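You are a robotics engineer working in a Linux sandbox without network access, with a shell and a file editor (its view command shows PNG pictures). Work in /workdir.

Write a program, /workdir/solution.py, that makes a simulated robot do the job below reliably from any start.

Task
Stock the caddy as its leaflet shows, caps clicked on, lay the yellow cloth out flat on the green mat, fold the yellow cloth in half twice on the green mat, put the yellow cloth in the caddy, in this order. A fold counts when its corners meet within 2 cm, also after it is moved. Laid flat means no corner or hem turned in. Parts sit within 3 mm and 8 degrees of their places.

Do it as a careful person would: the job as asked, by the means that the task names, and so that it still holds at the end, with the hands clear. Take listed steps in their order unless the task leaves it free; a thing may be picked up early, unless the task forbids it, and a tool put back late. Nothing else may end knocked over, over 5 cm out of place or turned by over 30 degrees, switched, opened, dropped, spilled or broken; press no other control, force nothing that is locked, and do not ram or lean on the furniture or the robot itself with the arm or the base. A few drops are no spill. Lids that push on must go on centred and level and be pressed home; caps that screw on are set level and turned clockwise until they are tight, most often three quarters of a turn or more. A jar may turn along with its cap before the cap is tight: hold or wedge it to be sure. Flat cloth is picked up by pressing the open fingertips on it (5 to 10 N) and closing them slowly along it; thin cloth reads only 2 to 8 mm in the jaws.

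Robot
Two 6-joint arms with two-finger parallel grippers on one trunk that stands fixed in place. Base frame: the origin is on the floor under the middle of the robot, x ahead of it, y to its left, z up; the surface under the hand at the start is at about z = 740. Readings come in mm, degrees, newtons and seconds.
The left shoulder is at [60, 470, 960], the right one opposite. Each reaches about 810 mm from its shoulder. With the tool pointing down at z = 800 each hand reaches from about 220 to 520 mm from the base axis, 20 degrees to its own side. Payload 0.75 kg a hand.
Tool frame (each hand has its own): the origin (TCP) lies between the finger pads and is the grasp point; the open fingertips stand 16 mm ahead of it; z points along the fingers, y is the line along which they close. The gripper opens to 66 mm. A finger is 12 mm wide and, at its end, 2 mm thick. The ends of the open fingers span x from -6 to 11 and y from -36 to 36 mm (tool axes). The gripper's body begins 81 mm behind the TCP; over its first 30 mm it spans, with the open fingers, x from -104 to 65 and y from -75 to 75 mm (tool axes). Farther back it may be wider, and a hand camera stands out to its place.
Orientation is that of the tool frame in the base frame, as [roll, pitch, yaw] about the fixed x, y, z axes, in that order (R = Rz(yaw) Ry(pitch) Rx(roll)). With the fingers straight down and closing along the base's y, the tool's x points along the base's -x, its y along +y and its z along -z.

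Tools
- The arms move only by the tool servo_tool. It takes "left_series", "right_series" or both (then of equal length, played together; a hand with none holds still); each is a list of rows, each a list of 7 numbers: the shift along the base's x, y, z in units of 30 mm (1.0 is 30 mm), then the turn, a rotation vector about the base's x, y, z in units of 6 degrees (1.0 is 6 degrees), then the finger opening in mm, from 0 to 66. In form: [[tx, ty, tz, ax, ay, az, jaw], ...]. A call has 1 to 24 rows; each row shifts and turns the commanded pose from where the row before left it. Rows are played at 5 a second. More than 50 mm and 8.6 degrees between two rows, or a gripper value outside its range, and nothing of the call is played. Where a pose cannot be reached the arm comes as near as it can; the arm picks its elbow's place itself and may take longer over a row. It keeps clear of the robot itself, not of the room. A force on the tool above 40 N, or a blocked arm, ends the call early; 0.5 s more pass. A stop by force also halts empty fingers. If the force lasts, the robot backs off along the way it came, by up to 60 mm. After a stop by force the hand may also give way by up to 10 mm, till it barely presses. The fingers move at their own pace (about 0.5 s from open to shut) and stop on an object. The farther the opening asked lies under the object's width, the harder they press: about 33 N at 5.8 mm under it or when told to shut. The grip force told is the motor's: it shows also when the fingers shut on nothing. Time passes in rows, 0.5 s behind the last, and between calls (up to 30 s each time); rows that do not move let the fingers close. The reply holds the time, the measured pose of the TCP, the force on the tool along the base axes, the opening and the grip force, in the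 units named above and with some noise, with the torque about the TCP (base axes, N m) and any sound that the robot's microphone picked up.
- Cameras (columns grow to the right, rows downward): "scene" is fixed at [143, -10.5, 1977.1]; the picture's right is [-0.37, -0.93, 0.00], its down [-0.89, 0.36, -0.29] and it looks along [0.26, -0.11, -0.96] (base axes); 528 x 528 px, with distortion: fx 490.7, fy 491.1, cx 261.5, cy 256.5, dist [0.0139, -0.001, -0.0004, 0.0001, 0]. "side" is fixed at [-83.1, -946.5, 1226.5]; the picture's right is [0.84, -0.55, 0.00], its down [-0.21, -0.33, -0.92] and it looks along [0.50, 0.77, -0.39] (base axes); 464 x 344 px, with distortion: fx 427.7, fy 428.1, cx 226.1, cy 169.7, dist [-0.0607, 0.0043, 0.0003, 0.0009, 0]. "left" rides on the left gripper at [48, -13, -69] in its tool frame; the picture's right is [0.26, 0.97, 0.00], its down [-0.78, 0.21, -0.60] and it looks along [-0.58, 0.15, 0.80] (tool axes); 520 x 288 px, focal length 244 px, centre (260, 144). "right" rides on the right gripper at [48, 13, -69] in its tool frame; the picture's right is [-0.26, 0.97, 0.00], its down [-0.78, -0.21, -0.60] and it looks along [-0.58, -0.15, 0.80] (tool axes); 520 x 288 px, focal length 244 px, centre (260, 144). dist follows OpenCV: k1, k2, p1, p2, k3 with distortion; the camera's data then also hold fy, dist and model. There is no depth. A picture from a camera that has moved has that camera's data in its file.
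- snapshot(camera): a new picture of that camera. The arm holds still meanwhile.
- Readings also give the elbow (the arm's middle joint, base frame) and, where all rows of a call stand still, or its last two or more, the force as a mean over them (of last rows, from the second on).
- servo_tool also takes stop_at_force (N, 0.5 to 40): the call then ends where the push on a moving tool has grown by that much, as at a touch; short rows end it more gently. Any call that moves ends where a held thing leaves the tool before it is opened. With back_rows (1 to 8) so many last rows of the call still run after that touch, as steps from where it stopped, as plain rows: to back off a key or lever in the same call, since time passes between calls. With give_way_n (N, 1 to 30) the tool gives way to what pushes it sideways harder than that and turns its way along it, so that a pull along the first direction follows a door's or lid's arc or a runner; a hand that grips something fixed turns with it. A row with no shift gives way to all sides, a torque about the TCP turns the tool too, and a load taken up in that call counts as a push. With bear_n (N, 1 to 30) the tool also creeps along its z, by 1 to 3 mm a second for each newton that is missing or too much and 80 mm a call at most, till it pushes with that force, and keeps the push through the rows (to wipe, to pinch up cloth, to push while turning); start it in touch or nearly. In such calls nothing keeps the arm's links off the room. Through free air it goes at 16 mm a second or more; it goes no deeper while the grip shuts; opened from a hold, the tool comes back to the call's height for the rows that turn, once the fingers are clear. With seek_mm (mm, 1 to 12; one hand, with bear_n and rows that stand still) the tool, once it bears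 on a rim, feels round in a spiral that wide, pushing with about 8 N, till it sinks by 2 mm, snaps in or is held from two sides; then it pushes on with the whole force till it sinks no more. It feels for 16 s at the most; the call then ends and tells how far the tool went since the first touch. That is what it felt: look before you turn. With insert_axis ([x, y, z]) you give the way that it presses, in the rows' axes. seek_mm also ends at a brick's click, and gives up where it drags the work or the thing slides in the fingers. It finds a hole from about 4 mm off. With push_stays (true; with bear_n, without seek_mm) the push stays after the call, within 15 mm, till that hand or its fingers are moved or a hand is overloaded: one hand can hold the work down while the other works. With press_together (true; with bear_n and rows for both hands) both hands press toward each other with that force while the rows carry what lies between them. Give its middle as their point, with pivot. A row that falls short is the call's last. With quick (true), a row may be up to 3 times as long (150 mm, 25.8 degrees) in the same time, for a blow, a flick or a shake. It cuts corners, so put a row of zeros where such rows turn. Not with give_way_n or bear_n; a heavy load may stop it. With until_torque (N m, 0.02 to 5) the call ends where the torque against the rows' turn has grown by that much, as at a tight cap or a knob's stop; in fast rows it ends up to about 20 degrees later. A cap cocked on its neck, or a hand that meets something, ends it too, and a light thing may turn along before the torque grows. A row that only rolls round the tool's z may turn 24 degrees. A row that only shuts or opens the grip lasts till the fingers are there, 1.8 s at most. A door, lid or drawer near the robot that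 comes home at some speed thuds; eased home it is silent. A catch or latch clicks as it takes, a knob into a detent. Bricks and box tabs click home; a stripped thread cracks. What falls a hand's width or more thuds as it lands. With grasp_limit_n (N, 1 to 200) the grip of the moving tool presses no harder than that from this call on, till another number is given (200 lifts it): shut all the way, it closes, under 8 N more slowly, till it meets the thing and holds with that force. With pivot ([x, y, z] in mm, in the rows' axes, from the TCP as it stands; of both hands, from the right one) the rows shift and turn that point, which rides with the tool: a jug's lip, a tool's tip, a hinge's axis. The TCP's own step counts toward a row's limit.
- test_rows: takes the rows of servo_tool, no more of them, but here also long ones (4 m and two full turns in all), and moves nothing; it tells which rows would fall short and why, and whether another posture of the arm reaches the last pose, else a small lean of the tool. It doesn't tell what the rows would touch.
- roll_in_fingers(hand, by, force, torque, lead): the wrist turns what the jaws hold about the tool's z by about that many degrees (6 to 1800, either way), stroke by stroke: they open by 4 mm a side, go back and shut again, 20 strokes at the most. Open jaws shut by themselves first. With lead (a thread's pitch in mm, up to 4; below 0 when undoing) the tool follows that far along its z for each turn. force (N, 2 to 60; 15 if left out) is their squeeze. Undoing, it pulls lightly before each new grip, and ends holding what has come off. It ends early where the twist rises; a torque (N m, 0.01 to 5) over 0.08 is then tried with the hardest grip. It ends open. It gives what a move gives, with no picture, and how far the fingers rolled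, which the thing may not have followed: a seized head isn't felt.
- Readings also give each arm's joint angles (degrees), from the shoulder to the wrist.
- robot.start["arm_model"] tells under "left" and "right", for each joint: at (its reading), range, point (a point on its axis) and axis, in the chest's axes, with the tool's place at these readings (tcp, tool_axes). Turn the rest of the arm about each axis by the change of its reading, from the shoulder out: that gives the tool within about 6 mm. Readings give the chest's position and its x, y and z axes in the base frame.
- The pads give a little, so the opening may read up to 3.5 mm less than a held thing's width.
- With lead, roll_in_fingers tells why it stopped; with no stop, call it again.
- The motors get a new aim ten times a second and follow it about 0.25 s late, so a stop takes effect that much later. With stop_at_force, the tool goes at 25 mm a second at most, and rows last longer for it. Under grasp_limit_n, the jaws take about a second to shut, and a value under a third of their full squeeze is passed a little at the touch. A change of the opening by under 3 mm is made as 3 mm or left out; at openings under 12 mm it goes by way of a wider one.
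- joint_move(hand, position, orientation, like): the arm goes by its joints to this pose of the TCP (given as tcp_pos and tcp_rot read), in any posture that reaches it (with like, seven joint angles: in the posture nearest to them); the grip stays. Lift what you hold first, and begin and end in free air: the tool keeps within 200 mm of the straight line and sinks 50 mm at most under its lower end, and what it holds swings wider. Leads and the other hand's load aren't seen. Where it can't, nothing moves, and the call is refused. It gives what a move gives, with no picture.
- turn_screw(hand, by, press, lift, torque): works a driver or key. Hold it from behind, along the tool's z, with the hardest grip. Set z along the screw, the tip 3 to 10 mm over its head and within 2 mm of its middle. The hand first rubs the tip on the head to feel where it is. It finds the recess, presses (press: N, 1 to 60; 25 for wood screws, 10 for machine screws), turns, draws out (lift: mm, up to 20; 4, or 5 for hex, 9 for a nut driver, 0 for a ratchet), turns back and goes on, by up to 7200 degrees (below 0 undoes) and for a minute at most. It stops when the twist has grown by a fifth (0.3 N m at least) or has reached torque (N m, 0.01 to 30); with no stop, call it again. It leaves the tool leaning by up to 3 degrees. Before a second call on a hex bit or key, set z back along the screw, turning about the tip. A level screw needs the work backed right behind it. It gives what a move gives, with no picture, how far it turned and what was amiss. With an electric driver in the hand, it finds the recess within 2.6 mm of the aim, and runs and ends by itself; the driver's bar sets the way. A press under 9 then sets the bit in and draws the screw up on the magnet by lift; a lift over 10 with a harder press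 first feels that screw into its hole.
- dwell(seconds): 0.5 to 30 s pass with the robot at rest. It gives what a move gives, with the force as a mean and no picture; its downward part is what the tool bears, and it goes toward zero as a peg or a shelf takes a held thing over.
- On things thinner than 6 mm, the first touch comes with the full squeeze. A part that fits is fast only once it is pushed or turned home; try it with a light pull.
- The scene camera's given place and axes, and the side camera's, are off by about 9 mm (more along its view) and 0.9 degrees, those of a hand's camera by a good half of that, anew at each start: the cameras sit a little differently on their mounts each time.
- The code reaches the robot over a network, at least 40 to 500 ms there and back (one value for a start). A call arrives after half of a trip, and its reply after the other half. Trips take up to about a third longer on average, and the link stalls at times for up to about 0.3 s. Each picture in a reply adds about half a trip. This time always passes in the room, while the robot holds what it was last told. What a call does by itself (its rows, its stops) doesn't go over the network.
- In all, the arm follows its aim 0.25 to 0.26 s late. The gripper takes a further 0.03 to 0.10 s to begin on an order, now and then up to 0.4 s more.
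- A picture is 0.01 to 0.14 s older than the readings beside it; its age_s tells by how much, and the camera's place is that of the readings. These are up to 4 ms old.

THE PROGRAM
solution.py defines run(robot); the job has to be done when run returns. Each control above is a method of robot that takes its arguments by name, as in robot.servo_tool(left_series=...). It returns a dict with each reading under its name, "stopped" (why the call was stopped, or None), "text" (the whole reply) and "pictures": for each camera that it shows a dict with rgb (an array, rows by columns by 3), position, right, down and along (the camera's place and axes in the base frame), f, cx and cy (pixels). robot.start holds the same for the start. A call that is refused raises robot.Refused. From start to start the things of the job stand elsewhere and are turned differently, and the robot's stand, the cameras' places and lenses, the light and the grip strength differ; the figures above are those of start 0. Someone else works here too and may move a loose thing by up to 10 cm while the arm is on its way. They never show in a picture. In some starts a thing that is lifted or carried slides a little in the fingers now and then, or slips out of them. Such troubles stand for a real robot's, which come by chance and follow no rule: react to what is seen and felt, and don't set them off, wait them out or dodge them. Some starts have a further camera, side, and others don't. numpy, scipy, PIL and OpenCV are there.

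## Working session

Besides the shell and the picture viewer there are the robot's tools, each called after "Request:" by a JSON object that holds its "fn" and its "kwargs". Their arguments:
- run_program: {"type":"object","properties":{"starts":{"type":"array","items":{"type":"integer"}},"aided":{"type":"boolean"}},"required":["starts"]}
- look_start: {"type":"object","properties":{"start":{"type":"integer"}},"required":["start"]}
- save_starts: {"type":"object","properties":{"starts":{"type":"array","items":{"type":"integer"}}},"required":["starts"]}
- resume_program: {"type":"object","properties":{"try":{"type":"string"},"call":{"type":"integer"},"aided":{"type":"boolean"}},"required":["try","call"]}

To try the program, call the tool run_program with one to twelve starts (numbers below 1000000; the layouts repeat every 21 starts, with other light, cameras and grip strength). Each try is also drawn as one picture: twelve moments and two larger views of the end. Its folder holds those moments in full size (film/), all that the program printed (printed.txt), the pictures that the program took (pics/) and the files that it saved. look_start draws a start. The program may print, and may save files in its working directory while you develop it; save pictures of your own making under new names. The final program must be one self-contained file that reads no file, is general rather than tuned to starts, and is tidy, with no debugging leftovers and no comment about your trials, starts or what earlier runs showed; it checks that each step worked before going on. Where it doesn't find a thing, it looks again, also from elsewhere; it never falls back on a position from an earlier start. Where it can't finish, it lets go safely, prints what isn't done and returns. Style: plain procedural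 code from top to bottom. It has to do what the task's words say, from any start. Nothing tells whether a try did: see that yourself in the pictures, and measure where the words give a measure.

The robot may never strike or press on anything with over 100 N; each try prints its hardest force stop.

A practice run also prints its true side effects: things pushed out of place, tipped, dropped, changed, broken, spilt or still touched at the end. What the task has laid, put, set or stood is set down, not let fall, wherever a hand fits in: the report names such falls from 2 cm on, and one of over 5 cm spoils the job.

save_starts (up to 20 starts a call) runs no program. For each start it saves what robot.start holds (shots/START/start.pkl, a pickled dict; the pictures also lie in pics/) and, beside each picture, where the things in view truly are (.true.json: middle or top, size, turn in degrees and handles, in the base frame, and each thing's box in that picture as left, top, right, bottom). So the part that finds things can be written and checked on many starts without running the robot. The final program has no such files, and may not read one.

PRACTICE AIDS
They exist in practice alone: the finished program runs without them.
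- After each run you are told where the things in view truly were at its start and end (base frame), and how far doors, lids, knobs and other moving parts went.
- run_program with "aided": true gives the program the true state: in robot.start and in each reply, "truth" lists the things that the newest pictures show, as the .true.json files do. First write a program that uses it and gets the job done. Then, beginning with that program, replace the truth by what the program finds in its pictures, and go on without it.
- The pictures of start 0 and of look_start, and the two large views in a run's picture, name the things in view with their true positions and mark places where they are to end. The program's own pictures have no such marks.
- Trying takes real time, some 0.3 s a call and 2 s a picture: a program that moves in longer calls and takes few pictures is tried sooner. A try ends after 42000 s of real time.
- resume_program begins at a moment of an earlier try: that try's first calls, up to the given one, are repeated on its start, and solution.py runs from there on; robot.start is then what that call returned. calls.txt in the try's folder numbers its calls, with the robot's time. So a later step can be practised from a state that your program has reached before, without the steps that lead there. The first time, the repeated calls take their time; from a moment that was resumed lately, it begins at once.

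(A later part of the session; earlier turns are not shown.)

```bash
cd /workdir && wc -l src/* && cat src/fold.py
```

```text
   275 src/calib.py
    81 src/cam.py
   370 src/cloth.py
   542 src/fold.py
     7 src/head.txt
   107 src/kin.py
    51 src/main.py
   175 src/motion.py
   205 src/parts.py
   518 src/stock.py
    78 src/survey.py
  2409 total

# ---------------------------------------------------------------- spreading the cloth

PATIENCE = 3300.0  # seconds after which nothing is begun anew


def elapsed():
    return S["reading"]["time"] - S["robot"].start["time"]


def leeway():
    """How many mm more of a flaw are put up with as the time runs out."""
    return np.interp(elapsed() / PATIENCE, (0.3, 0.88, 1), (0, 2.5, 16))


def top_grips(hand, depth, tip, margin):
    """Pinches near a tip with both fingers well on the cloth, which take its top layer: cost, azimuth and pose of each."""
    places, grips = tip + grid(*[np.arange(-99, 100, 3)] * 2, 0), []
    for azimuth in radial(hand, tip) + np.arange(-120, 121, 15):
        ends = [side * PINCH_OPENING / 2 * towards(azimuth + 90) for side in (-1, 1)]
        costs = np.linalg.norm(places - tip, axis=1) + sum(4 * np.maximum(0, margin - depth(places + end)) for end in ends)
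        for lean in range(0, 41, 10):
            pose = tip_pose(places[costs.argmin()], azimuth, lean)
            grips.append((effort(hand, pose) + lean / 4 + (costs.min() - 45) / 3, azimuth, pose))
    return [grip for grip in grips if grip[0] < 100]


def tip_costs(outline):
    """The outline's tips: index, cost, and how nearly each lies at a place that was held last (0 to 1)."""
    return [(i, cost + 25 * (outline[i, 0] < S["front"] + 6),
             max((ramp(np.linalg.norm((outline[i] - place)[:2]), 105, 75) for place in S["held"]), default=0))
            for i, cost in tips_of(outline)]


def likely_hems(outline, area):
    """Pairs of tips, the likeliest ends of a hem first: cost and both indices.

    On a cloth that is nearly open, a short side is a hem with a fold across it, and holding that would keep the fold."""
    tips, pairs, per_mm_short = tip_costs(outline), [], 0.15 + 0.65 * ramp(area, 0.62, 0.72)
    for a, cost_a, stale_a in tips:
        for b, cost_b, stale_b in tips:
            line = outline[b] - outline[a]
            length = np.linalg.norm(line)
            if 165 < length < SIDE + 18:
                off = np.cross(np.roll(outline, -a, 0)[:(b - a) % len(outline)] - outline[a], line)[:, 2] / length
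                unlike_hem = min(0.7 * off.max() - 0.15 * off.min(), 60) + per_mm_short * abs(SIDE - length)
                (least, corner), (most, _) = sorted([(cost_a, a), (cost_b, b)])
                halving = unit(outline[corner - 20] + outline[(corner + 20) % len(outline)] - 2 * outline[corner])
                diagonal = ramp(abs(halving @ line) / length, 0.88, 0.96) * ramp(least, 35, 20)
                pairs.append((unlike_hem + 1.4 * least + 0.6 * most + 40 * diagonal
                              + 60 * stale_a * stale_b + 14 * (stale_a + stale_b), a, b))
    return sorted(pairs)


def best_pair(chart, margin):
    """Poses for both hands at the likeliest ends of a hem that they can reach, or None."""
    outline, depth, known, lowest, best = outline_of(chart), depth_map(chart), {}, 260, None
    for cost, *ends in likely_hems(outline, area_of(chart))[:10]:
        for left, right in (ends, ends[::-1]):
            along = unit(outline[right] - outline[left])
            if cost < lowest and along[1] < 0.35:
                options = []
                for (hand, side), i in zip(LEFTWARD.items(), (left, right)):
                    if (hand, i) not in known:
                        known[hand, i] = top_grips(hand, depth, outline[i], margin)
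                    options.append([(grip_cost + abs(wrap(azimuth - heading(side * along))) / 6, pose)
                                    for grip_cost, azimuth, pose in known[hand, i]])
                choices = [(cost + 0.4 * (a[0] + b[0]), {"left": a[1], "right": b[1]}) for a in options[0] for b in options[1]]
                lowest, best = next((choice for choice in sorted(choices, key=lambda choice: choice[0])
                                     if choice[0] < lowest and keep_apart(choice[1])), (lowest, best))
    dbg("  hem", round(lowest), best is not None)
    return best


def best_tip(chart):
    """The pose for the one hand that best takes a tip of the cloth."""
    outline, depth = outline_of(chart), depth_map(chart)
    options = [(cost + 30 * stale + 0.7 * grip_cost + 60 * (hand == "right"), {hand: pose})
               for i, cost, stale in tip_costs(outline) for hand in HANDS
               for grip_cost, _, pose in top_grips(hand, depth, outline[i], 18)]
    if not options:
        raise Stuck("the cloth lies out of reach")
    return min(options, key=lambda option: option[0])[1]


def take_tips(poses):
    """Pinches the cloth at these poses, once more with a hand that has missed it. True if all hold it."""
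    if not touch_down(poses, 6):
        return False
    close_on_cloth(poses)
    for hand, pose in poses.items():
        if not holds(hand):
            let_go([hand], PINCH_OPENING + 8, 5)
            pinch({hand: pose}, 8)
    return all(holds(hand) for hand in poses)


def trail_out(hand):
    """Lifts the cloth by the tip that one hand holds and trails it out on the mat beside the caddy. True if it did."""
    tip, R = tip_of(hand), tool_pose(hand)[1]
    start = on_mat(112, max(165, -80 - S["caddy"][1]))
    if hand == "left":
        path = [place for place, _ in trail(start + 352 * towards(81), towards(81), 320)]
    else:
        path = [start + [60, 85, 220], start + [30, 135, 35]]
    poses = [carried(hand, place, tool_frame(radial(hand, place), 0)) for place in path]
    if not (go(hand, carried(hand, tip + 70 * UP, R), carried(hand, at(tip, TABLE + 220), R), *poses, step=32) and holds(hand)):
        return False
    S["held"] = [tip_of(hand)]
    let_go([hand])
    return True


def laying_way(direction, half):
    """The stations that lay the cloth out along a direction, within reach and clear of the stocked caddy, or None.

    They end with a short step back, lest the strip of cloth beyond the pinches be dragged under."""
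    for aside in int(max(281, 146 + half)) + np.arange(0, 40, 8):
        end = on_mat(305 if direction[0] > 0 else 80, aside)
        path = [place for place, _ in trail(end, direction, 250)[:4]] + [
            end - back * direction + height * UP for back, height in ((45, 56), (0, 45), (10, 18), (14, 5))]
        way = [line_poses(place, 0, half) for place in path]
        p, R = way[-1]["right"]
        if R[2, 2] < -0.68 and clearance(GRIPPER @ R.T + p) > 11:
            return way
    return None


def undo_pinches(direction):
    """Opens the fingers while they press on the cloth and move on, which draws the pinched pleats flat again."""
    follow({hand: [shifted(tool_pose(hand), (TABLE + 2 - tip_of(hand)[2]) * UP)] for hand in HANDS})
    press(HANDS, 3)
    follow({hand: [shifted(tool_pose(hand), 36 * direction)] for hand in HANDS},
           step=10, jaws=dict.fromkeys(HANDS, PINCH_OPENING), rest=1, push=-3 * UP)
    lift_off(HANDS)


def lay_out(middle, turn_over):
    """Lifts the cloth with both hands and lays it out, the held edge last. True if it was laid.

    Unless the cloth is turned over by this, the way that edge went is noted for smoothing it."""
    line, yaw, half = held_line()
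    far, shift, stations = (line - middle) @ towards(yaw) > 0, on_mat(175, 285) - line, []
    for share in np.linspace(0, 1, 6):
        frames = {hand: blend(tool_pose(hand), (line, LEVEL_HOLD[hand]), share)[1] for hand in HANDS}
        stations.append(line_poses(line + share * shift + (60 + 270 * share**0.5) * UP, yaw * (1 - share), half, frames))
    if not carry(stations):
        return False
    stretch()
    half = held_line()[2]
    away = bool(far != turn_over and half < SIDE / 2 and laying_way(towards(0), half))
    direction, same_side_up = towards(0 if away else 180), away == far
    way = laying_way(direction, half)
    dbg("  lay", direction[0].round(), "same" if same_side_up else "over", "asked over" if turn_over else "")
    if not (way and carry(way if same_side_up else way[:-1], 26) and all(holds(hand) for hand in HANDS)):
        return False
    S["held"] = [tip_of(hand) for hand in HANDS]
    if same_side_up:
        undo_pinches(direction)
        S["laid"] = direction
    else:
        let_go(HANDS)
    return True


def smooth(corners, direction):
    """Draws the cloth against a direction by the two corners on that side, which pulls out the hem opposite."""
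    pair = sorted(sorted(corners, key=lambda corner: corner @ direction)[:2], key=lambda corner: -corner[1])
    across, strokes = unit(pair[0] - pair[1]), {}
    length = 55 if direction[0] < 0 else np.clip(corners[:, 0].min() - S["front"], 20, 55)
    for (hand, side), corner in zip(LEFTWARD.items(), pair):
        start = corner + 24 * direction - 22 * side * across
        strokes[hand] = start, start - length * direction + 10 * side * across
    slide(strokes)


def corner_tips(outline, corners):
    """The outline's points that stick out farthest towards the corners, and how far each falls short of the others."""
    tips = outline[np.argmax(outline @ (corners - corners.mean(0)).T, 0)]
    spans = np.linalg.norm(tips[:, None] - tips, axis=2).sum(1)
    return tips, np.maximum((np.median(spans) - spans) / 1.7, np.linalg.norm(corners - tips, axis=1))


def blunt_end(outline, corner, middle):
    """The outline's point nearest to where a corner should be, and the direction from there into the cloth."""
    edge = outline[np.linalg.norm(outline - corner, axis=1).argmin()]
    return edge, unit(edge - corner + 10 * unit(middle - corner))


def rub_corner(outline, corner, middle):
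    """Rubs a blunt corner inwards, which rolls out what is tucked under it, and then outwards."""
    edge, inward = blunt_end(outline, corner, middle)
    stroke = [edge + by * inward for by in (11, 2 * np.linalg.norm(edge - corner) + 28, 2)]
    dbg("  rub", corner.round(), np.linalg.norm(edge - corner).round(), edge.round())
    slide({min(HANDS, key=lambda hand: stance(hand, stroke, radial(hand, edge))): stroke}, 4)


def iron_corner(outline, corner, middle):
    """Brushes a curled corner outwards and presses it flat, with a fingertip on either side of its crease."""
    edge, inward = blunt_end(outline, corner, middle)
    gap = np.linalg.norm(edge - corner)
    crease = corner + max(gap, 12) * inward
    run_up, height = (2 * gap + 6, 5) if gap > 9 else (20, 10)
    (cost, lean), azimuth, hand = min(
        (np.add(stance(hand, [crease, crease + run_up * inward], heading(inward) + side + by), [abs(by) / 3, 0]).tolist(),
         heading(inward) + side + by, hand) for hand in HANDS for side in (-90, 90) for by in (0, -20, 20, -42, 42))
    pose = tip_pose(crease, azimuth, lean)
    dbg("  iron", hand, round(cost), lean, round(azimuth), corner.round(), round(gap, 1))
    if cost < 110 and hover({hand: shifted(pose, run_up * inward)}, 9):
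        if (go(hand, *[shifted(pose, run_up * inward + z * UP) for z in (30, height)], step=26)
                and go(hand, shifted(pose, 3.5 * UP), shifted(pose, UP), step=8)):
            press([hand], 8)
        lift_off([hand])
        swing({hand: PARKED[hand]}, OPEN)


def lift_and_lay(views, middle, chart, one_handed, turn_over):
    """Takes the cloth by a hem, or else by one tip, and lays it down more open, keeping off the places held last."""
    poses = not one_handed and best_pair(chart, 12 if area_of(chart) > 0.56 else 16) or best_tip(chart)
    dbg("  grips", [(h, (p + R @ FINGERTIP).round()[:2], round(heading(np.cross(R[:, 1], UP)))) for h, (p, R) in poses.items()])
    swing({hand: PARKED[hand] for hand in HANDS if hand not in poses})
    S["laid"] = None
    if not hover(poses, PINCH_OPENING):
        S["held"] += [pose[0] for pose in poses.values()]
    elif has_moved(views, middle, poses):
        S["held"] = []
    elif not take_tips(poses):
        S["held"] += [pose[0] for hand, pose in poses.items() if not holds(hand)]
        let_go(poses)
    elif not (lay_out(middle, turn_over) if len(poses) == 2 else trail_out(*poses)):
        dbg("fold: dropped", [reading(h, "gripper_width") for h in HANDS])
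        set_down(poses)
        S["held"] = []


def out_of_square(corners):
    return abs(np.linalg.norm(corners[0] - corners[2]) - np.linalg.norm(corners[1] - corners[3]))


def over_caddy(place):
    return off_caddy(place) < 10


def take_out_of_caddy(middle, attempt):
    """Pinches the cloth where it lies in the caddy, at another place with each attempt, and puts it back on the mat."""
    place = to_caddy(middle) + 60 * towards(90 + 137 * attempt)
    place = from_caddy(TRAY_MIDDLE + np.clip(place - TRAY_MIDDLE, -45, 45) * [1, 1, 0]) + 8 * UP
    poses = {"right": tip_pose(place, S["caddy"][2], 10)}
    swing({"left": PARKED["left"]})
    if hover(poses, OPEN) and pinch(poses, 10):
        go("right", shifted(tool_pose("right"), 230 * UP))
        trail_out("right")
    set_down(poses)
    S["held"] = []


def spread_cloth():
    """Lays the cloth out flat. Returns its corners, with the views that show them.

    The cloth keeps its creases. A corner that is creased under comes open only once the cloth lies the other way up."""
    S["laid"], done, misses, near_misses = None, [], 0, 0
    for attempt in range(300):
        views, middle = find_cloth()
        chart = cloth_chart(views, middle, FLAT)
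        area, outline = area_of(chart), outline_of(chart)
        corners, flaw = rectangle_of(outline)
        tips, gaps = corner_tips(outline, corners)
        strokes, ironed, gap = done.count("smooth"), done.count("iron"), gaps.max()
        shortfall, allowance = SIDE - sides_of(corners).min(), max(leeway(), np.interp(near_misses, (0, 10, 40), (0, 1, 2)))
        slack = allowance + 2 * bool(ironed)
        report("see %d" % attempt); dbg("  area", round(area, 2), "flaw", round(flaw, 1), sides_of(corners).round(), sides_of(tips).min().round(), gaps.round())
        placed = np.abs(middle - on_mat(185, 300)).max() < 75 and to_caddy(corners)[:, 1].min() > CADDY_HIGH[1] + 8
        square = placed and shortfall < 9 + slack and out_of_square(corners) < 20 + allowance
        sharp = max(flaw, gap) < 7.5 + allowance
        flat = square and sharp and sides_of(tips).min() > SIDE - 11 - slack
        if flat and ironed:
            print(f"The cloth lies flat, with its corners within {gap:.0f} mm of a square's.")
            return corners, views
        if elapsed() > 1.05 * PATIENCE:
            break
        near_misses += area > 0.94
        spread_out = area > 0.9 and shortfall < 12 and (strokes or S["laid"] is None or flat)
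        can_smooth = S["laid"] is not None and shortfall < 80 and gap < 45 and area > (0.7, 0.88, 0.88, 2)[strokes]
        if spread_out and gap > 11 and done.count("rub") < 2 + (gap > 22) and not ironed:
            rub_corner(outline, corners[gaps.argmax()], middle)
            done.append("rub")
        elif spread_out and gap < 24 and ironed < 1 + (gap < 11 and not (sharp and can_smooth)):
            for i in np.flatnonzero((gaps > 5.5) | (np.arange(4) == np.argmax(corners @ towards(135)))):
                iron_corner(outline, corners[i], middle)
            done.append("iron")
        elif can_smooth and (sharp or not (square and ironed)):
            smooth(np.where(gaps[:, None] > 24, tips, corners), S["laid"] * (-1)**strokes)
            done.append("smooth")
        elif over_caddy(middle):
            take_out_of_caddy(middle, attempt)
        else:
            misses = 0 if area > 0.58 else misses + 1
            chart = chart if area > 0.78 else cloth_chart(views, middle, HEAPED)
            one_handed = area < 0.4 and not S["held"] or misses % 7 == 6
            lift_and_lay(views, middle, chart, one_handed, "rub" in done and gap > 11)
            done = []
    raise Stuck("the cloth could not be laid out flat")


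# ---------------------------------------------------------------- folding the cloth and putting it away

END_OPENING, SCOOP_OPENING = 56.0, 36.0


def side_of(corners, azimuth):
    """The middle of the side that faces an azimuth, and the direction from there into the cloth."""
    middles = (corners + np.roll(corners, -1, 0)) / 2
    i = np.argmax(middles @ towards(azimuth))
    return middles[i], unit(middles[i - 2] - middles[i])


def into_caddy(view):
    """The view with the caddy's walls left out, and with its pale floor standing in for the mat."""
    feet = from_caddy(np.array([[-1, -1, 0], [1, -1, 0], [1, 1, 0], [-1, 1, 0]]) * (CADDY_HIGH - 2))
    walls = [np.vstack([ends, ends + CADDY_HIGH[2] * UP]) for ends in np.stack([feet, np.roll(feet, 1, 0)], 1)]
    return dict(blanked(view, walls, 2), maps={"mat": colour_map(view, "pale")})


def overshoot(corners):
    """How far the second fold, if it has just been made, has carried the upper corners past the lower ones."""
    if "lower corner" not in S:
        return 0
    corner, along = S.pop("lower corner")
    return (corners[np.linalg.norm(corners - corner, axis=1).argmin()] - corner) @ along


def top_layer_lag(corners):
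    """Looks closely at the pad's loose corners. Returns how far the top one lies within the layers under it.

    The top layer is the plain surface that ends at the pad's outline or at the shadow under its own hem."""
    i, steps = np.argmax(corners @ towards(45)), np.arange(-55, 20.0)
    corner, axes = corners[i] + 12 * UP, [unit(corners[i] - corners[i - k]) for k in (1, 3)]
    view = peer_at(corner - 18 * sum(axes), [0, -1, -2])
    pixels = project(view, corner + steps[:, None, None] * axes[0] + steps[:, None] * axes[1])
    cloth = sample(colour_map(view, "cloth"), pixels) > 0.4
    shade = np.log(ndimage.gaussian_filter(sample(view["rgb"][..., :2].mean(2), pixels), 0.8) + 5)
    plain = ndimage.binary_opening(cloth & (ndimage.grey_closing(shade, 9) - shade < 0.06), np.ones((9, 9)))
    if not plain.any():
        return np.inf
    top, all_layers = np.argwhere(largest_patch(plain)), np.argwhere(cloth)
    tip = top[top.sum(1).argmax()]
    dbg("  lag", all_layers[(all_layers > tip - 25).all(1)].max(0) - tip)
    return np.linalg.norm(all_layers[(all_layers > tip - 25).all(1)].max(0) - tip)


def see_folded(folds):
    """Looks at the cloth. Returns its corners and the views if it lies folded so many times with its edges flush."""
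    views, middle = find_cloth()
    height = 2 + 4 * folds
    if over_caddy(middle):
        views, height = [into_caddy(view) for view in views], height + TRAY_MIDDLE[2]
    corners, flaw = rectangle_of(outline_of(cloth_chart(views, middle, (height,))))
    sides = np.sort(sides_of(corners)) - SIDE / np.array([2, 2, folds, folds])
    if folds == 1:
        excess = flaw - 7.8, -8 - sides.min(), sides[1] - 9, sides[3] - 14
    else:
        excess = flaw - 14, -13 - sides.min(), sides.max() - 16, overshoot(corners) - 12.5
    report("FOLD%d" % folds); dbg("  area", 0, "flaw", round(flaw, 1), sides_of(corners).round(), corners[:, :2].round().tolist(), np.round(excess))
    flush = max(excess) < leeway()
    print(f"Fold {folds} {'lies flush' if flush else 'is askew'}; its edges are straight within {flaw:.0f} mm.")
    return (corners, views) if flush else None


def ready(poses, opening, corners, views):
    """Brings these hands over their poses. True if they have got there and the cloth still lies where it was seen."""
    swing({hand: PARKED[hand] for hand in HANDS if hand not in poses})
    return hover(poses, opening) and not has_moved(views, corners.mean(0), poses)


def fold_first(corners, views):
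    """Pinches the middles of both side hems, so that the halves hang together, and lays them down. True if laid."""
    poses = {}
    for hand, side in LEFTWARD.items():
        edge, inward = side_of(corners, 90 * side)
        place = edge + 14 * inward + 0.7 * towards(0)
        poses[hand] = tip_pose(place, heading(inward), stance(hand, [place], heading(inward), GRIPPER)[1])
    if not ready(poses, PINCH_OPENING, corners, views):
        return False
    if not pinch(poses):
        let_go(HANDS)
        return False
    line, yaw, half = held_line()
    end = at([S["front"] + 48, max(0.4 * S["front"] + 16, S["caddy"][1] + 290)], TABLE)
    way = [line_poses(place, 0, half + 1, {hand: turn([0, -tilt, 0]) @ LEVEL_HOLD[hand] for hand in HANDS})
           for place, tilt in trail(end, towards(180), 125, 20, 70)]
    level = {hand: turn(yaw * UP) @ LEVEL_HOLD[hand] for hand in HANDS}
    laid = (carry([line_poses(line + height * UP, yaw, half + 1, level) for height in (80, 165)] + way[:1], 24)
            and carry(way[1:], 20) and all(holds(hand) for hand in HANDS))
    shots()
    if laid:
        S["held"] = [tip_of(hand) for hand in HANDS]
        let_go(HANDS)
    else:
        set_down(HANDS)
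    return laid


def end_grip(end, along):
    """For the left hand's pinch across the middle of the strip's end: its cost, its lean and its pose.

    The inner finger stands on the cloth, and a slight tilt brings the outer one down on the mat."""
    across = np.cross(along, UP)
    place = end + 18 * along + 6 * across
    cost, lean = min((lean + effort("left", tip_pose(place, heading(across), lean)), lean) for lean in range(0, 36, 5))
    p, R = tip_pose(place + 2 * UP, heading(across), lean)
    return cost, lean, pose_with(FINGERTIP, p + R @ FINGERTIP, turn(4.5 * across) @ R)


def take_end(pose, along):
    """Pins both layers with the inner finger and sweeps their hems up against it with the outer one. True if they are held."""
    if touch_down({"left": pose}, 2):
        shift_with_fingers("left", 20 * along - UP, np.arange(SHUT, END_OPENING - 3, 4)[::-1], grasp_limit_n=200)
        still(["left"], [SHUT] * 2)
        dbg("pinch", [("left", tip_of("left"), reading("left", "gripper_width"))])
    if not holds("left"):
        let_go(["left"])
    return holds("left")


def fold_second(corners, views):
    """Takes the strip's right end by both hems and turns it over onto the left end. True if turned."""
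    (end, along), far = side_of(corners, -90), side_of(corners, 90)[0]
    across = np.cross(along, UP)
    cost, lean, pose = end_grip(end, along)
    if cost > 150 or not ready({"left": pose}, END_OPENING, corners, views) or not take_end(pose, along):
        return False
    start = at(tip_of("left"), TABLE)
    goal = far - 29.5 * along + ((start - end) @ across + 4) * across
    report("pinched"); dbg("  lean", lean, "tip", (start - end).round(1), "end", end.round(), "far", far.round())
    # Too much lean would bring the tilted hand in line with the forearm, where the wrist cannot follow.
    arc = [carried("left", start + share * (goal - start) + height * UP,
                   turn(-tilt * across) @ turn(max(0, lean - 8) * min(1, 3 * share) * along) @ pose[1])
           for share, height, tilt in ((0.08, 40, 10), (0.28, 72, 25), (0.5, 80, 40), (0.72, 66, 50), (0.9, 38, 50),
                                       (1, 20, 50))]
    bared = np.array([end + a * along + b * across for a in range(10, 46, 5) for b in range(-55, 56, 10)])
    both = go("left", *arc[:3], step=18) and holds("left") and shows_cloth(bared) < 0.15
    report("mid"); dbg("  left behind", shows_cloth(bared))
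    if not (both and go("left", *arc[3:], step=18) and go("left", arc[-1]) and holds("left")):
        dbg("fold: back")
        go("left", *arc[2::-1], shifted(pose, 14 * UP), step=18)
        let_go(["left"])
        return False
    shots(); report("over"); dbg("  tip", tip_of("left"), tip_of("left") - goal)
    shift_with_fingers("left", -20 * tool_pose("left")[1][:, 1], (11, 21, 31, 41))
    go("left", shifted(tool_pose("left"), 55 * along), step=12)
    lift_off(["left"])
    shots(); report("open")
    S["lower corner"], S["held"] = (max(corners, key=lambda corner: corner @ (across + along)), along), []
    return True


def tilted(azimuth, tilt):
    """Fingers one above the other, tilted from straight down towards an azimuth, with the motor to the right of it."""
    return turn(tilt * towards(azimuth - 90)) @ tool_frame(azimuth - 90, 0)


def scoop(corners, views):
    """Slips the right hand's lower finger just under the folded edge and takes all four layers. True if it holds them."""
    edge, inward = side_of(corners, -90)
    lower = FINGERTIP + [0, -SCOOP_OPENING / 2, 0]
    S["askew"] = min(range(0, -33, -8), key=lambda by: -by / 3 + effort(
        "right", pose_with(lower, edge + 12 * inward, tilted(heading(inward) + by, 50))))
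    R = tilted(heading(inward) + S["askew"], 50)
    poses = {"right": pose_with(lower, edge - 10 * inward, R)}
    p = poses["right"][0]
    dbg("  scoop", S["askew"], strain("right", shifted(poses["right"], 20 * inward)), wrist_span("right", poses["right"]), clearance(GRIPPER @ R.T + p))
    if clearance(GRIPPER @ R.T + p) < 4 or not ready(poses, SCOOP_OPENING, corners, views):
        return False
    for bite in (6.5, 11) if touch_down(poses, 3) else ():
        for _ in range(2):
            p, R = tool_pose("right")
            go("right", (p + (edge + bite * inward - p - R @ lower) * [1, 1, 0], R), step=8, push=-0.5 * UP)
        dbg("  scooped", tool_pose("right")[0] + tool_pose("right")[1] @ lower - edge)
        if close_on_cloth(poses) and reading("right", "gripper_width") > 3.1:
            return True
        still(poses, np.linspace(12, SCOOP_OPENING, 4))
    let_go(poses)
    return False


def draw_into_caddy(views):
    """Trails the held pad over the caddy's wall and lays it on the floor inside. True if it was held to the end."""
    caddy, score = search_caddy(views[0], S["caddy"], 120)
    dbg("  caddy", caddy - S["caddy"], round(score, 2))
    if score > 0.7 and np.linalg.norm((caddy - S["caddy"])[:2]) > 14:
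        S["caddy"] = caddy
    tip, azimuth = tip_of("right"), S["caddy"][2] + 90
    stations = [(tip - 25 * towards(azimuth) + 20 * UP, 50)] + [
        (from_caddy(np.array([TRAY_MIDDLE[0], y, height])), tilt)
        for y, height, tilt in ((min(to_caddy(tip)[1] - 110, 150), 72, 48), (10, 72, 42), (-25, 58, 36), (-52, 38, 30),
                                (-64, 24, 30))]
    way = [carried("right", place, turn(-10 * towards(azimuth) * (i > 1)) @ tilted(azimuth + S["askew"], tilt))
           for i, (place, tilt) in enumerate(stations)]
    done = go("right", *way[:2], step=20) and go("right", *way[2:], step=16) and holds("right")
    shots(); report("laid"); dbg("  tip", to_caddy(tip_of("right")))
    if done:
        let_go(["right"], 24)
    else:
        set_down(["right"])
    return done


def lies_in_caddy(corners):
    return (np.abs(to_caddy(corners) - TRAY_MIDDLE)[:, :2] < TRAY_HALF + 5).all()


def put_in_caddy(corners, views):
    return lies_in_caddy(corners) or scoop(corners, views) and draw_into_caddy(views)


def again_until(step, seen, look_again):
    """Tries a step on the cloth as it was seen, and while it fails, on the cloth as it is seen anew. True if it worked."""
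    for _ in range(3):
        if not seen or step(*seen):
            return bool(seen)
        seen = look_again()
    return False


def lies_neatly_in_caddy():
    seen = see_folded(2)
    if not (seen and lies_in_caddy(seen[0])):
        return False
    lag = top_layer_lag(seen[0])
    print(f"The cloth lies in the caddy; its top corner is seen {lag:.0f} mm within its outline.")
    return lag < 21.5 + min(leeway(), 2)


def stow_cloth():
    """Lays the cloth flat, folds it twice and puts it in the caddy; begins anew if a fold turns out askew."""
    while not (again_until(fold_first, spread_cloth(), spread_cloth)
               and again_until(fold_second, see_folded(1), lambda: see_folded(1))
               and again_until(put_in_caddy, see_folded(2), lambda: see_folded(2))
               and lies_neatly_in_caddy()):
        if elapsed() > 0.93 * PATIENCE:
            raise Stuck("the cloth could not be folded with its corners meeting and put in the caddy")
        print("The cloth is laid out anew.")
```

```bash
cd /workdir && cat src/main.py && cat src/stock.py
```

```text
# ---------------------------------------------------------------- the job

def prepare():
    """Finds the caddy, calibrates both arms and the scene camera on it, and finds the parts."""
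    S["aside"] = plan_aside(look("scene")["t"])
    for unsure, needed in ((135, 3), (210, 3), (330, 2)):
        first_sight(overview(), (520.0, -150.0, 0.0), 330)
        views = []
        for hand in ("right", "left"):
            seen, fitting = calibrate(hand, unsure * (hand == "right"))
            if fitting < needed:
                break
            views += seen + survey(hand)
            swing({hand: PARKED[hand]})
        else:
            S["leaflet"] = S["caddy"][0] + 158
            learn_scene()
            return note_parts(views)
    raise Stuck("the caddy was not found")


def draw_back():
    """Sets down whatever a hand still holds, and takes both hands clear."""
    for hand in HANDS:
        if reading(hand, "grasp_force") > 3 and reading(hand, "gripper_width") > SHUT + 0.6:
            p, R = tool_pose(hand)
            go(hand, (at(p, TABLE + 25), R), step=10, stop_at_force=10)
            still([hand], [min(reading(hand, "gripper_width") + 20, OPEN)])
        rise(hand, 930)
    swing(PARKED, OPEN)


def run(robot):
    begin(robot)
    try:
        prepare()
        for name in PROFILES:
            stock(name)
        rise("right", 930)
        stow_cloth()
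        astray = parts_out_of_place()
        print(f"Not done: {', '.join(astray)} no longer in place." if astray
              else "The caddy is stocked, and the cloth lies folded in it.")
    except (Stuck, ValueError) as problem:
        left_over = [name for name in PROFILES if name not in S["seated"]] + ["cloth"]
        print(f"Not finished: {problem}. Not done: {', '.join(left_over)}.")
    try:
        draw_back()
    except Stuck as problem:
        print(f"The hands could not be drawn back: {problem}.")

# ---------------------------------------------------------------- stocking the caddy

HOLES = {"bottle": (101.5, 69.5), "tube": (101.5, 21.7), "brush": (101.5, -20), "puffer": (101.5, -67.3)}
CLOSES = {"lid": "tube", "cap": "bottle"}
SEAT_HEIGHT = {"bottle": 4, "tube": 4, "brush": 4, "puffer": 4, "lid": 76, "cap": 90}  # of the foot, over the mat
ENTRY_HEIGHT = {"bottle": 26, "tube": 26, "brush": 26, "puffer": 26, "lid": 87, "cap": 110}
GRIP_HEIGHT = {"bottle": 60, "tube": 60, "brush": 62, "puffer": 50, "lid": 10, "cap": 12}
GRIP_FORCE = {"bottle": 25, "tube": 20, "brush": 25, "puffer": 28, "lid": 28, "cap": 28}
SQUEEZED = {"puffer": (31, 72)}  # heights between which the grip changes a part's outline
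PAD = np.array([4.0, 0, 8])  # the middle of the pads, in the tool's frame
CARRY_HEIGHT = 122.0
EARLY = 6.5  # a part that stops so far above its seat's mouth hangs lower in the fingers than it looked
PART_VIEWS = {"right": [((380, -430, 1020), 0, -20), ((360, -240, 1020), 20, -22), ((350, -100, 985), 50, -8)],
              "left": [((345, 130, 1000), -48, -14)]}


def seat_of(name):
    return from_caddy(np.array([*HOLES[CLOSES.get(name, name)], SEAT_HEIGHT[name]], float))


def grip_width(name, across=0):
    if name == "brush":
        return 2 * (section(name, 50)[0] if across else BRUSH_HALF_WIDTH)
    return 2 * section(name, GRIP_HEIGHT[name])[0]


def gripper_pieces(opening):
    """Points all over each finger and each block of the gripper's body, in the tool's frame."""
    fingers = [np.array([[x, side * (opening / 2 + share * min(2 + 0.48 * d, 23)), TIP - d] for d in range(0, 85, 4)
                         for x in np.linspace(max(-0.42 * d, -29), min(10 + 0.27 * d, 27), 3 + d // 10)
                         for share in (0.1, 1)]) for side in (-1, 1)]
    blocks = [(np.linspace(-32, 22, 5), np.linspace(-76, 76, 13), (-68, -97)),
              (np.linspace(35, 66, 3), np.linspace(-5, 28, 3), (-66, -90)),
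              (np.linspace(-106, -40, 5), np.linspace(-48, 48, 7), (-92, -135))]
    return fingers + [np.vstack([grid(xs, ys, z) for z in zs]) for xs, ys, zs in blocks]


def clearance(points, but=None):
    """The least distance from these points to the caddy, its leaflet and the parts."""
    local = to_caddy(points)
    gaps = [np.max(np.abs(local) - CADDY_HIGH, 1), S["leaflet"] + 0.3 * local[:, 2] - points[:, 0]]
    for name, foot in [*S["feet"].items(), *((name, seat_of(name)) for name in S["seated"])]:
        if name not in (but, CLOSES.get(but)):
            heights, radii, _ = zip(*PROFILES[name])
            z = points[:, 2] - foot[2]
            radius = BRUSH_HALF_WIDTH if name == "brush" else np.interp(z, heights, radii)
            gaps.append(np.maximum(np.linalg.norm((points - foot)[:, :2], axis=1) - radius, z - heights[-1]))
    return np.min(gaps)


def strain(hand, pose):
    """How awkward a pose is for an arm: 0 when easy, over 100 when out of the question."""
    q, span = joints_at(hand, pose), wrist_span(hand, pose)
    return (200 * (not within_limits(hand, q) or span > 594) + max(0, span - 560) / 4 + max(0, 30 - abs(q[4]))
            + max(0, abs(q[3]) - 40) / 4 + max(0, abs(q[5]) - 110) / 4)


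def would_reach(hand, poses):
    last, rows = tool_pose(hand), []
    for pose in poses:
        rows.append([*((pose[0] - last[0]) / 30).tolist(), *(turn_vector(pose[1] @ last[1].T) / 6).tolist(), OPEN])
        last = pose
    return not any("fall short" in key for key in call("test_rows", **{hand + "_series": rows}))


def grip_pose(name, foot, azimuth, lean):
    return pose_with(PAD, foot + GRIP_HEIGHT[name] * UP, tool_frame(azimuth, lean))


def grip_cost(name, foot, azimuth, lean, opening, rise):
    pose = grip_pose(name, foot, azimuth, lean)
    points = np.vstack(gripper_pieces(opening)) @ pose[1].T + pose[0]
    to_heap = np.linalg.norm(points[points[:, 2] < TABLE + 35, None, :2] - S["heap"][:, :2], axis=2)
    return (max(strain("right", pose), strain("right", shifted(pose, rise * UP)))
            + 4 * max(0, 7 - clearance(points, name)) + max(0, 12 - np.min(to_heap, initial=99))
            + abs(wrap(azimuth - radial("right", foot))) / 40)


def plan_grips(name, foot, yaw):
    """Ways to carry a part to its seat, best first: lean, azimuth at the pick, azimuth at the seat, width held."""
    seat, plans = seat_of(name), []
    for lean in (0, 8, 14, 20, 26, 32, 38, 44):
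        if name == "brush":
            pairs = [(yaw + k + flip, S["caddy"][2] + k, grip_width(name, k)) for k in (0, 90, -90) for flip in (-180, 0, 180)]
        else:
            azimuth = min(range(-45, 91, 15), key=lambda a: grip_cost(name, seat, a, lean, grip_width(name) + 6, 50))
            pairs = [(a, azimuth, grip_width(name)) for a in radial("right", foot) + np.arange(-90, 91, 15)]
        plans += [(grip_cost(name, foot, pick, lean, width + 16, CARRY_HEIGHT) + abs(lean - 18) / 6
                   + grip_cost(name, seat, place, lean, width + 6, 50), lean, pick, place, width)
                  for pick, place, width in pairs]
    dbg("plans", [np.round(p, 1).tolist() for p in sorted(plans)[:2]])
    return [plan[1:] for plan in sorted(plans) if plan[0] < 200]


def note_heap(views):
    """Notes where on the mat the crumpled cloth lies."""
    places = grid(np.arange(250, 720, 10), S["caddy"][1] + np.arange(-200, 520, 10), TABLE + 4)
    free = np.array([sample(view["free"], project(view, places), order=0) for view in views])
    cloth = np.array([sample(colour_map(view, "cloth"), project(view, places)) for view in views])
    S["heap"] = places[(cloth * free).sum(0) > 0.75 * free.sum(0) + 0.2]


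def note_parts(views):
    feet = {name: find_part(name, views) for name in PROFILES if name not in S["seated"]}
    S["feet"] = {name: foot for name, foot in feet.items() if foot is not None}
    note_heap(views)


def survey(hand, aside=0.0):
    return [look_from(hand, (np.add(place, (0, aside, 0)), tool_frame(azimuth, lean)))
            for place, azimuth, lean in PART_VIEWS[hand]]


def look_round(attempt):
    """Finds anew the parts that are still on the mat, from other places with each attempt."""
    views = []
    for hand in ("right", "left"):
        views += survey(hand, (40.0, 0.0, -60.0)[attempt % 3])
        swing({hand: PARKED[hand]})
    note_parts(views + [overview()])


def rise(hand, z):
    pose = tool_pose(hand)
    if pose[0][2] < z:
        go(hand, (at(pose[0], z), pose[1]))


def descend(hand, pose, stages):
    """Comes down on a pose in stages, each of which puts right what the last one missed."""
    for height in stages:
        if not go(hand, shifted(pose, height * UP), step=26):
            return False
    return True


def pick_part(name, attempt):
    """Takes a standing part. Returns its pose in the tool's frame and the yaw it is to get, or None."""
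    foot = S["feet"][name]
    middle = foot + height_of(name) / 2 * UP
    azimuth, least = radial("right", foot) + (0, 30, -30)[attempt % 3], max(0.38 - 0.04 * attempt, 0.26)
    first = look_from("right", viewpoint("right", middle, azimuth, 5, 200, 890))
    by_colour, score = search_part(name, [first], foot, 15)
    x, fit = max((fit_standing(name, [first], start) for start in (foot, by_colour)), key=lambda found: found[1])
    dbg("first", name, x, round(score, 2), round(fit, 2))
    if score < 0.25 or fit < least:
        return None
    foot = S["feet"][name] = at(x, TABLE)
    for lean, azimuth, place, width in plan_grips(name, foot, x[2])[:8]:
        grip = grip_pose(name, foot, azimuth, lean)
        above = shifted(grip, (height_of(name) + 32 - GRIP_HEIGHT[name]) * UP)
        high = at(grip[0], max(890, above[0][2])), grip[1]
        if would_reach("right", [high, grip]):
            break
    else:
        return None
    swing({"right": high})
    go("right", above, above)
    second = look("right")
    (x2, fit), yaw = fit_part(name, [second], standing, np.array([8, 8, 10.0]), x, (14, 8, 4, 2.5)), x[2]
    x = fit_part(name, [first, second], standing, np.array([8, 8, 10.0]), x2, (4, 2.5))[0]
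    dbg("second", x2, round(fit, 2), x, lean, round(azimuth), place)
    if fit < least:
        return None
    if name == "brush":
        azimuth += x[2] - yaw
    grip = grip_pose(name, at(x, TABLE), azimuth, lean)
    S["jaw"]["right"] = min(width + 16, OPEN)
    if not descend("right", grip, (30, 12, 0)):
        return None
    dbg("off", tool_pose("right")[0] - grip[0])
    still(["right"], [0], grasp_limit_n=GRIP_FORCE[name])
    dbg("width", reading("right", "gripper_width"), reading("right", "grasp_force"))
    if abs(reading("right", "gripper_width") - width + 1.5) > 7:
        still(["right"], [min(width + 16, OPEN)])
        return None
    p, R = tool_pose("right")
    yaw = x[2] if name == "brush" else azimuth
    held = (at(x, TABLE) - p) @ R * [1, 0, 1], R.T @ turn([0, 0, yaw])
    return held, yaw + place - azimuth - S["caddy"][2]


def tool_for(held, foot, yaw):
    return pose_with(held[0], foot, turn([0, 0, yaw]) @ held[1].T)


def held_pose(held):
    p, R = tool_pose("right")
    return p + R @ held[0], R @ held[1]


def blanked(view, pieces, margin):
    """The view with these convex pieces, each a set of points, left out."""
    hidden = np.zeros(view["free"].shape, np.uint8)
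    for points in pieces:
        cv2.fillConvexPoly(hidden, cv2.convexHull(np.clip(project(view, points), -3000, 3000).astype(np.int32)), 1)
    return dict(view, free=view["free"] * (1 - cv2.dilate(hidden, np.ones((2 * margin + 1,) * 2, np.uint8))))


def without(view, poses):
    """The view with these parts, given with their poses, left out."""
    stacks = [rings(name, 20) @ R.T + p for name, (p, R) in poses.items()]
    return blanked(view, [np.vstack(pair) for stack in stacks for pair in zip(stack, stack[1:])], 3)


def without_gripper(view, hand, margin):
    if view["name"] == hand:
        return view
    p, R = tool_pose(hand)
    return blanked(view, [points @ R.T + p for points in gripper_pieces(reading(hand, "gripper_width"))], margin)


def in_front(view, pose, but=None):
    """The poses of the seated parts that are nearer to the camera than a pose."""
    poses = {name: (seat_of(name), turn([0, 0, S["caddy"][2]])) for name in S["seated"] if name != but}
    distance = np.linalg.norm((pose[0] - view["t"])[:2])
    return {name: other for name, other in poses.items()
            if np.linalg.norm((other[0] - view["t"])[:2]) < distance - 20 or CLOSES.get(name, "") == but}


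def hole_rims():
    """Samples of the rims of the rack's empty holes, in the caddy's frame."""
    out = [np.zeros((0, 9))]
    for name in set(HOLES) - set(S["seated"]):
        corners = rings(name)[0] + 0.5 * np.array([towards(a) for a in np.arange(0, 360, 7.5)])
        if name == "brush":
            corners = np.array([[7.5, 13.5, 0], [-7.5, 13.5, 0], [-7.5, -13.5, 0], [7.5, -13.5, 0]])
        corners = corners[::2 if name != "brush" else 1] + at(HOLES[name], RACK_HIGH[2])
        out += [line_samples(a, b, np.cross(unit(b - a), UP), 2.5) for a, b in zip(corners, np.roll(corners, -1, 0))]
    return np.vstack(out)


def sunk(pose):
    """The heights on a part that the rack hides."""
    return -1, TABLE + RACK_HIGH[2] + 2 - pose[0][2]


def rack_edges(view, radius):
    """Edges of the caddy, of its empty holes and of the parts that stand in it, all placed in the room."""
    upright = turn([0, 0, S["caddy"][2]])
    seated = {name: (seat_of(name), upright) for name in S["seated"]}
    bare = without(view, seated)
    points, pixels, normals = caddy_edges(bare, radius)
    edges = [(from_caddy(points), pixels, normals)]
    rims = hole_rims()
    rims = np.c_[from_caddy(rims[:, :3]), rims[:, 3:6] @ upright.T, rims[:, 6:] @ upright.T]
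    if len(rims):
        pixels, normals, found = find_edges(bare, np.minimum(brightness(view), 90), rims, radius, 5)
        edges.append((rims[found, :3], pixels[found], normals[found]))
    for name, pose in seated.items():
        points, pixels, normals = part_edges(without(view, in_front(view, pose, name)), name, pose, radius,
                                             sunk(pose))[0]
        edges.append((points @ upright.T + pose[0], pixels, normals))
    return [np.vstack(column) for column in zip(*edges)]


def fit_held(name, held, views):
    """Fits the held part and the rack in both hands' views.

    Returns how much of the part's outline agrees; how it lies in the fingers; the same with the arm's own error added,
    to steer by; the cameras' drift; and the caddy's."""
    p, R = tool_pose("right")
    grip = held[0] + held[1][:, 2] * GRIP_HEIGHT[name]

    def in_tool(x):
        turned = turn([x[15], x[16], 0]) @ held[1] @ turn([0, 0, x[17]])
        return grip + x[12:15] - turned[:, 2] * GRIP_HEIGHT[name], turned

    def scene(x):
        fitted = [dict(view, R=view["R"] @ turn(y[:3]), t=view["t"] + y[3:] - at(x[18:], 0))
                  for view, y in zip(views, (x[:6], x[6:12]))]
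        swivel = fitted[1]["R"] @ views[1]["R"].T
        foot, axes = in_tool(x)
        return fitted, (fitted[1]["t"] + swivel @ (p + R @ foot - views[1]["t"]), swivel @ R @ axes)

    def errors(x):
        fitted, (foot, axes) = scene(x)
        return (np.concatenate([edge_errors(view, *edges) for view, edges in zip(fitted, rack)]),
                np.concatenate([edge_errors(view, e[0] @ axes.T + foot, *e[1:]) for view, (e, _) in zip(fitted, part)]))

    start = x = np.r_[S.get("drift", np.zeros(12)), np.zeros(8)]
    drift = 1.0 if "drift" in S else 3.0
    spread = np.r_[[0.3] * 3, [2 * drift] * 3, [0.2] * 3, [drift] * 3, 2, 0.7, 3, 1.5, 4, 2.5, 1, 1]
    for radius in (10, 6, 4, 2.5, 2.5):
        fitted, pose = scene(x)
        rack = [rack_edges(without(without_gripper(view, "right", 4), {name: pose}), radius) for view in fitted]
        part = [part_edges(without(without_gripper(view, "right", 0), in_front(view, pose)), name, pose, radius, hidden)
                for view, hidden in zip(fitted, (sunk(pose), SQUEEZED.get(name, sunk(pose))))]
        x = least_squares(lambda x: np.r_[0.5 * softened(np.concatenate(errors(x)), radius / 4), (x - start) / spread],
                          x, x_scale=spread, max_nfev=8).x
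    fit = (np.abs(errors(x)[1]) < 1.3).sum() / max(sum(count for _, count in part), 25)
    foot, axes = scene(np.r_[x[:18], 0, 0])[1]
    dbg("sight", x, round(fit, 2), [len(e[0]) for e in rack], [len(e[0][0]) for e in part], name)
    return fit, in_tool(x), ((foot - p) @ R, R.T @ axes), x[:12] * np.repeat([0, 1, 0, 1], 3), at(x[18:], 0)


def sight(name, held):
    """Sees how the held part lies, as `fit_held` tells it. If that fits poorly, the part may have slid in the fingers."""
    still(["right"], [0])
    views = [look(hand) for hand in HANDS]
    best = fit_held(name, held, views)
    for slid in (22, 11, -9):
        if best[0] < 0.62:
            other = fit_held(name, (held[0] + slid * held[1][:, 2], held[1]), views)
            dbg("slid", slid, round(best[0], 2), round(other[0], 2), ((other[1][0] - held[0]) @ held[1]).round())
            best = other if other[0] > max(best[0] + 0.12, 0.57) else best
    fit, held, steer, S["drift"], crept = best
    S["caddy"] = S["caddy"] + crept
    return held, steer, fit


def tilt(axes):
    return np.degrees(np.arccos(min(axes[2, 2], 1.0)))


def caddy_agreement(view):
    """The share of the caddy's visible outline that is found where the caddy is thought to be."""
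    view = without(without_gripper(view, "right", 5), {name: standing([*seat_of(name)[:2], 0]) for name in S["seated"]})
    fitted, edges = fitted_to_caddy(view, (8, 4, 2.5), (0.4, 0.4, 0.4, 3, 3, 3))
    outline = from_caddy(box_outline(CADDY_LOW, CADDY_HIGH, to_caddy(view["t"]), 6)[:, :3])
    moved = np.linalg.norm(fitted["t"] - view["t"])
    share = len(edges[0]) / max(sample(view["free"], project(fitted, outline), order=0).sum(), 20)
    dbg("caddy agrees", round(share, 2), round(moved, 1))
    return share if moved < 9 else 0


def find_caddy(hand):
    """Finds the caddy anew after it has been moved."""
    middle = from_caddy(np.zeros(3))
    views = [without_gripper(look_from(hand, viewpoint(hand, middle, radial(hand, middle) + azimuth, 10, 450)), "right", 5)
             for azimuth in (-15, 5)]
    caddy = max((search_caddy(view, S["caddy"], 120) for view in views), key=lambda found: found[1])[0]
    for radius in (12, 8, 4, 2.5):
        edges = [caddy_edges(view, radius, caddy) for view in views]
        caddy = least_squares(lambda x: softened(np.concatenate(
            [edge_errors(view, from_caddy(e[0], x), *e[1:]) for view, e in zip(views, edges)] + [0.01 * (x - caddy)]),
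            radius / 4), caddy).x
    dbg("caddy", S["caddy"], "->", caddy)
    S["caddy"] = caddy


def watch(name):
    """Brings the left hand's camera to bear on a part's seat, making sure of the caddy's place."""
    for attempt in range(2):
        target = at(seat_of(name), TABLE + 0.5 * ENTRY_HEIGHT[name] + 20)
        view = look_from("left", viewpoint("left", target, radial("left", target) + 7, 24, 320, 920))
        if attempt or caddy_agreement(view) > 0.4:
            return
        find_caddy("left")


def mouth_of(name):
    """The mouth of a part's seat, and axes there: outwards from the shoulder, leftwards and up."""
    mouth = at(seat_of(name), TABLE + ENTRY_HEIGHT[name])
    return mouth, turn([0, 0, radial("right", mouth)])


def off_mouth(name, steer):
    mouth, axes = mouth_of(name)
    dbg("   at", (held_pose(steer)[0] - mouth) @ axes, reading("right", "contact_force"), S["sounds"])
    return (held_pose(steer)[0] - mouth) @ axes


def lead_foot(name, steer, *offsets, step=9):
    """Shifts the tool so that the held part's foot passes through these offsets from the mouth of its seat."""
    now, axes = off_mouth(name, steer), mouth_of(name)[1]
    go("right", *[shifted(tool_pose("right"), axes @ (offset - now)) for offset in np.array(offsets)], step=step, rest=1)
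    return off_mouth(name, steer)


def upright_at(name, held, yaw, offset):
    mouth, axes = mouth_of(name)
    return tool_for(held, mouth + axes @ offset, yaw + S["caddy"][2])


def insert(name, steer, yaw):
    """Lowers the part into its seat until it bears there. False if it has met the rim instead.

    A part for the rack lands a little short and slides outwards until it sinks in; a cap comes straight down."""
    depth, short = ENTRY_HEIGHT[name] - SEAT_HEIGHT[name], 0 if name in CLOSES else -2.5
    S["sounds"] = ""
    lead_foot(name, steer, (short - 2, -1, 6))
    for _ in range(3):
        off = lead_foot(name, steer, (short, 0, 2))
        if off[2] > EARLY:
            return False
        if abs(off[0] - short) < 1.6 and abs(off[1]) < 0.7:
            break
    off = lead_foot(name, steer, (short, 0, -2), (short / 2, 0, -3.5), (0, 0, -5))
    if off[2] > -3:
        off = lead_foot(name, steer, (0, -1.5, -3), (0, 1.5, -3), (0, 0, -3.5))
    if off[2] > -3:
        return False
    for height in (-0.6 * depth, -depth, -depth):
        if off[2] > 2 - depth:
            go("right", upright_at(name, steer, yaw, (0, 0, height)), step=9, rest=1)
            off = off_mouth(name, steer)
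    if name in CLOSES and off[2] > 5 - depth:
        off = lead_foot(name, steer, *[(*(4 * towards(a)[:2]), off[2]) for a in range(0, 361, 60)], (0, 0, off[2] - 2))
    return off[2] < (6 if name in CLOSES else 10) - depth and press(["right"], 4)


def press_until_snap(pose):
    """Bears down harder and harder until something snaps, or the tool sinks well below a pose. True if it has snapped."""
    for force in (12, 19, 26, 32):
        if "snap" not in S["sounds"] and tool_pose("right")[0][2] > pose[0][2] - 4:
            press(["right"], force)
            dbg("   press", force, tool_pose("right")[0] - pose[0], reading("right", "contact_force"), S["sounds"], true_off(S["name"]))
    press(["right"], 0)
    return "snap" in S["sounds"]


def click_on(name, held):
    """Presses home a cap or lid that sits on its neck: as it is held, and if it slides in the grip, with the fingertips.

    True if it has snapped on; otherwise it is taken again."""
    grip = tool_pose("right")
    on_top = pose_with(np.array([9, 0, TIP]), held_pose(held)[0] + (height_of(name) - 4) * UP, grip[1])
    S["name"] = name  # dev
    if press_until_snap(grip):
        return True
    release(name)
    still(["right"], [0])
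    if descend("right", on_top, (22, 5)) and press_until_snap(on_top):
        return True
    go("right", shifted(tool_pose("right"), 25 * UP))
    still(["right"], [grip_width(name) + 16])
    descend("right", grip, (22, 0))
    still(["right"], [0], grasp_limit_n=GRIP_FORCE[name])
    return False


def is_seated(name, steer):
    foot, axes = held_pose(steer)
    off = foot - seat_of(name)
    return np.linalg.norm(off[:2]) < 5.5 and off[2] < 11 and tilt(axes) < 8


def seat_part(name, held, yaw):
    """Brings the held part over its seat and sets it in. Returns how it lies in the fingers, and True if it is in."""
    go("right", upright_at(name, held, yaw, (-45, -20, CARRY_HEIGHT - ENTRY_HEIGHT[name])), step=30)
    watch(name)
    steer, aims = held, [(0, 0), (0, 0), (0, -2), (0, 2), (2, 0), (-2, 0), (1, -3.5), (1, 3.5)]
    for attempt in range(11):
        if reading("right", "gripper_width") < 4 or not aims:
            break
        off = off_mouth(name, steer)
        if off[2] < 10:
            lead_foot(name, steer, (*off[:2], 20), step=20)
            watch(name)
        go("right", *[upright_at(name, steer, yaw, offset) for offset in ((-26, -12, 26), (-10, -5, 13))], step=20)
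        held, steer, fit = sight(name, held)
        if fit < 0.35 - 0.01 * attempt or off_mouth(name, steer)[2] < 6 or tilt(held_pose(steer)[1]) > 3.5 + attempt / 3:
            continue
        aim = mouth_of(name)[1] @ at(aims.pop(0), 0) @ tool_pose("right")[1]
        if not insert(name, (steer[0] - aim, steer[1]), yaw):
            if off_mouth(name, steer)[2] > EARLY:
                held = held[0] - EARLY * held[1][:, 2], held[1]
            continue
        if name in CLOSES:
            seated = click_on(name, held)
        else:
            press(["right"], 0)
            held, steer, fit = sight(name, held)
            seated = fit > 0.3 and is_seated(name, steer)
        if seated:
            return held, True
    return held, False


def carry_height(held):
    go("right", shifted(tool_pose("right"), (TABLE + CARRY_HEIGHT - held_pose(held)[0][2]) * UP), step=30)


def release(name):
    still(["right"], [min(max(reading("right", "gripper_width"), grip_width(name)) + 12, OPEN)])
    go("right", shifted(tool_pose("right"), (height_of(name) - GRIP_HEIGHT[name] + 35) * UP), step=20)


def set_part(name, held, yaw):
    """Carries the held part to its seat and sets it in. If it will not go in, it is stood back where it was."""
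    foot, axes = held_pose(held)
    S["feet"].pop(name)
    carry_height(held)
    held, seated = seat_part(name, held, yaw)
    if seated:
        release(name)
        S["seated"].append(name)
    elif reading("right", "gripper_width") > 4:
        swing({"left": PARKED["left"]})
        carry_height(held)
        pose = tool_for(held, at(foot, TABLE), heading(axes[:, 0]))
        descend("right", pose, (CARRY_HEIGHT, 30, 10, 0))
        release(name)
    return seated


def stock(name):
    for attempt in range(6):
        rise("right", 890)
        if attempt or name not in S["feet"]:
            look_round(attempt)
        got = name in S["feet"] and pick_part(name, attempt)
        done = got and set_part(name, *got)
        swing({"left": PARKED["left"]})
        if done:
            print(f"The {name} is in its place.")
            return
    raise Stuck(f"the {name} could not be put in its place")


def parts_out_of_place():
    """Looks at the rack once more. Returns the parts that do not show in their places."""
    target = from_caddy(np.array([RACK_LOW[0] + 30, 0, 50]))
    view = look_from("right", viewpoint("right", target, S["caddy"][2] + 8, 15, 340, 930))
    return [name for name in PROFILES
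            if name not in CLOSES.values() and search_part(name, [view], seat_of(name), 0)[1] < 0.12]
```

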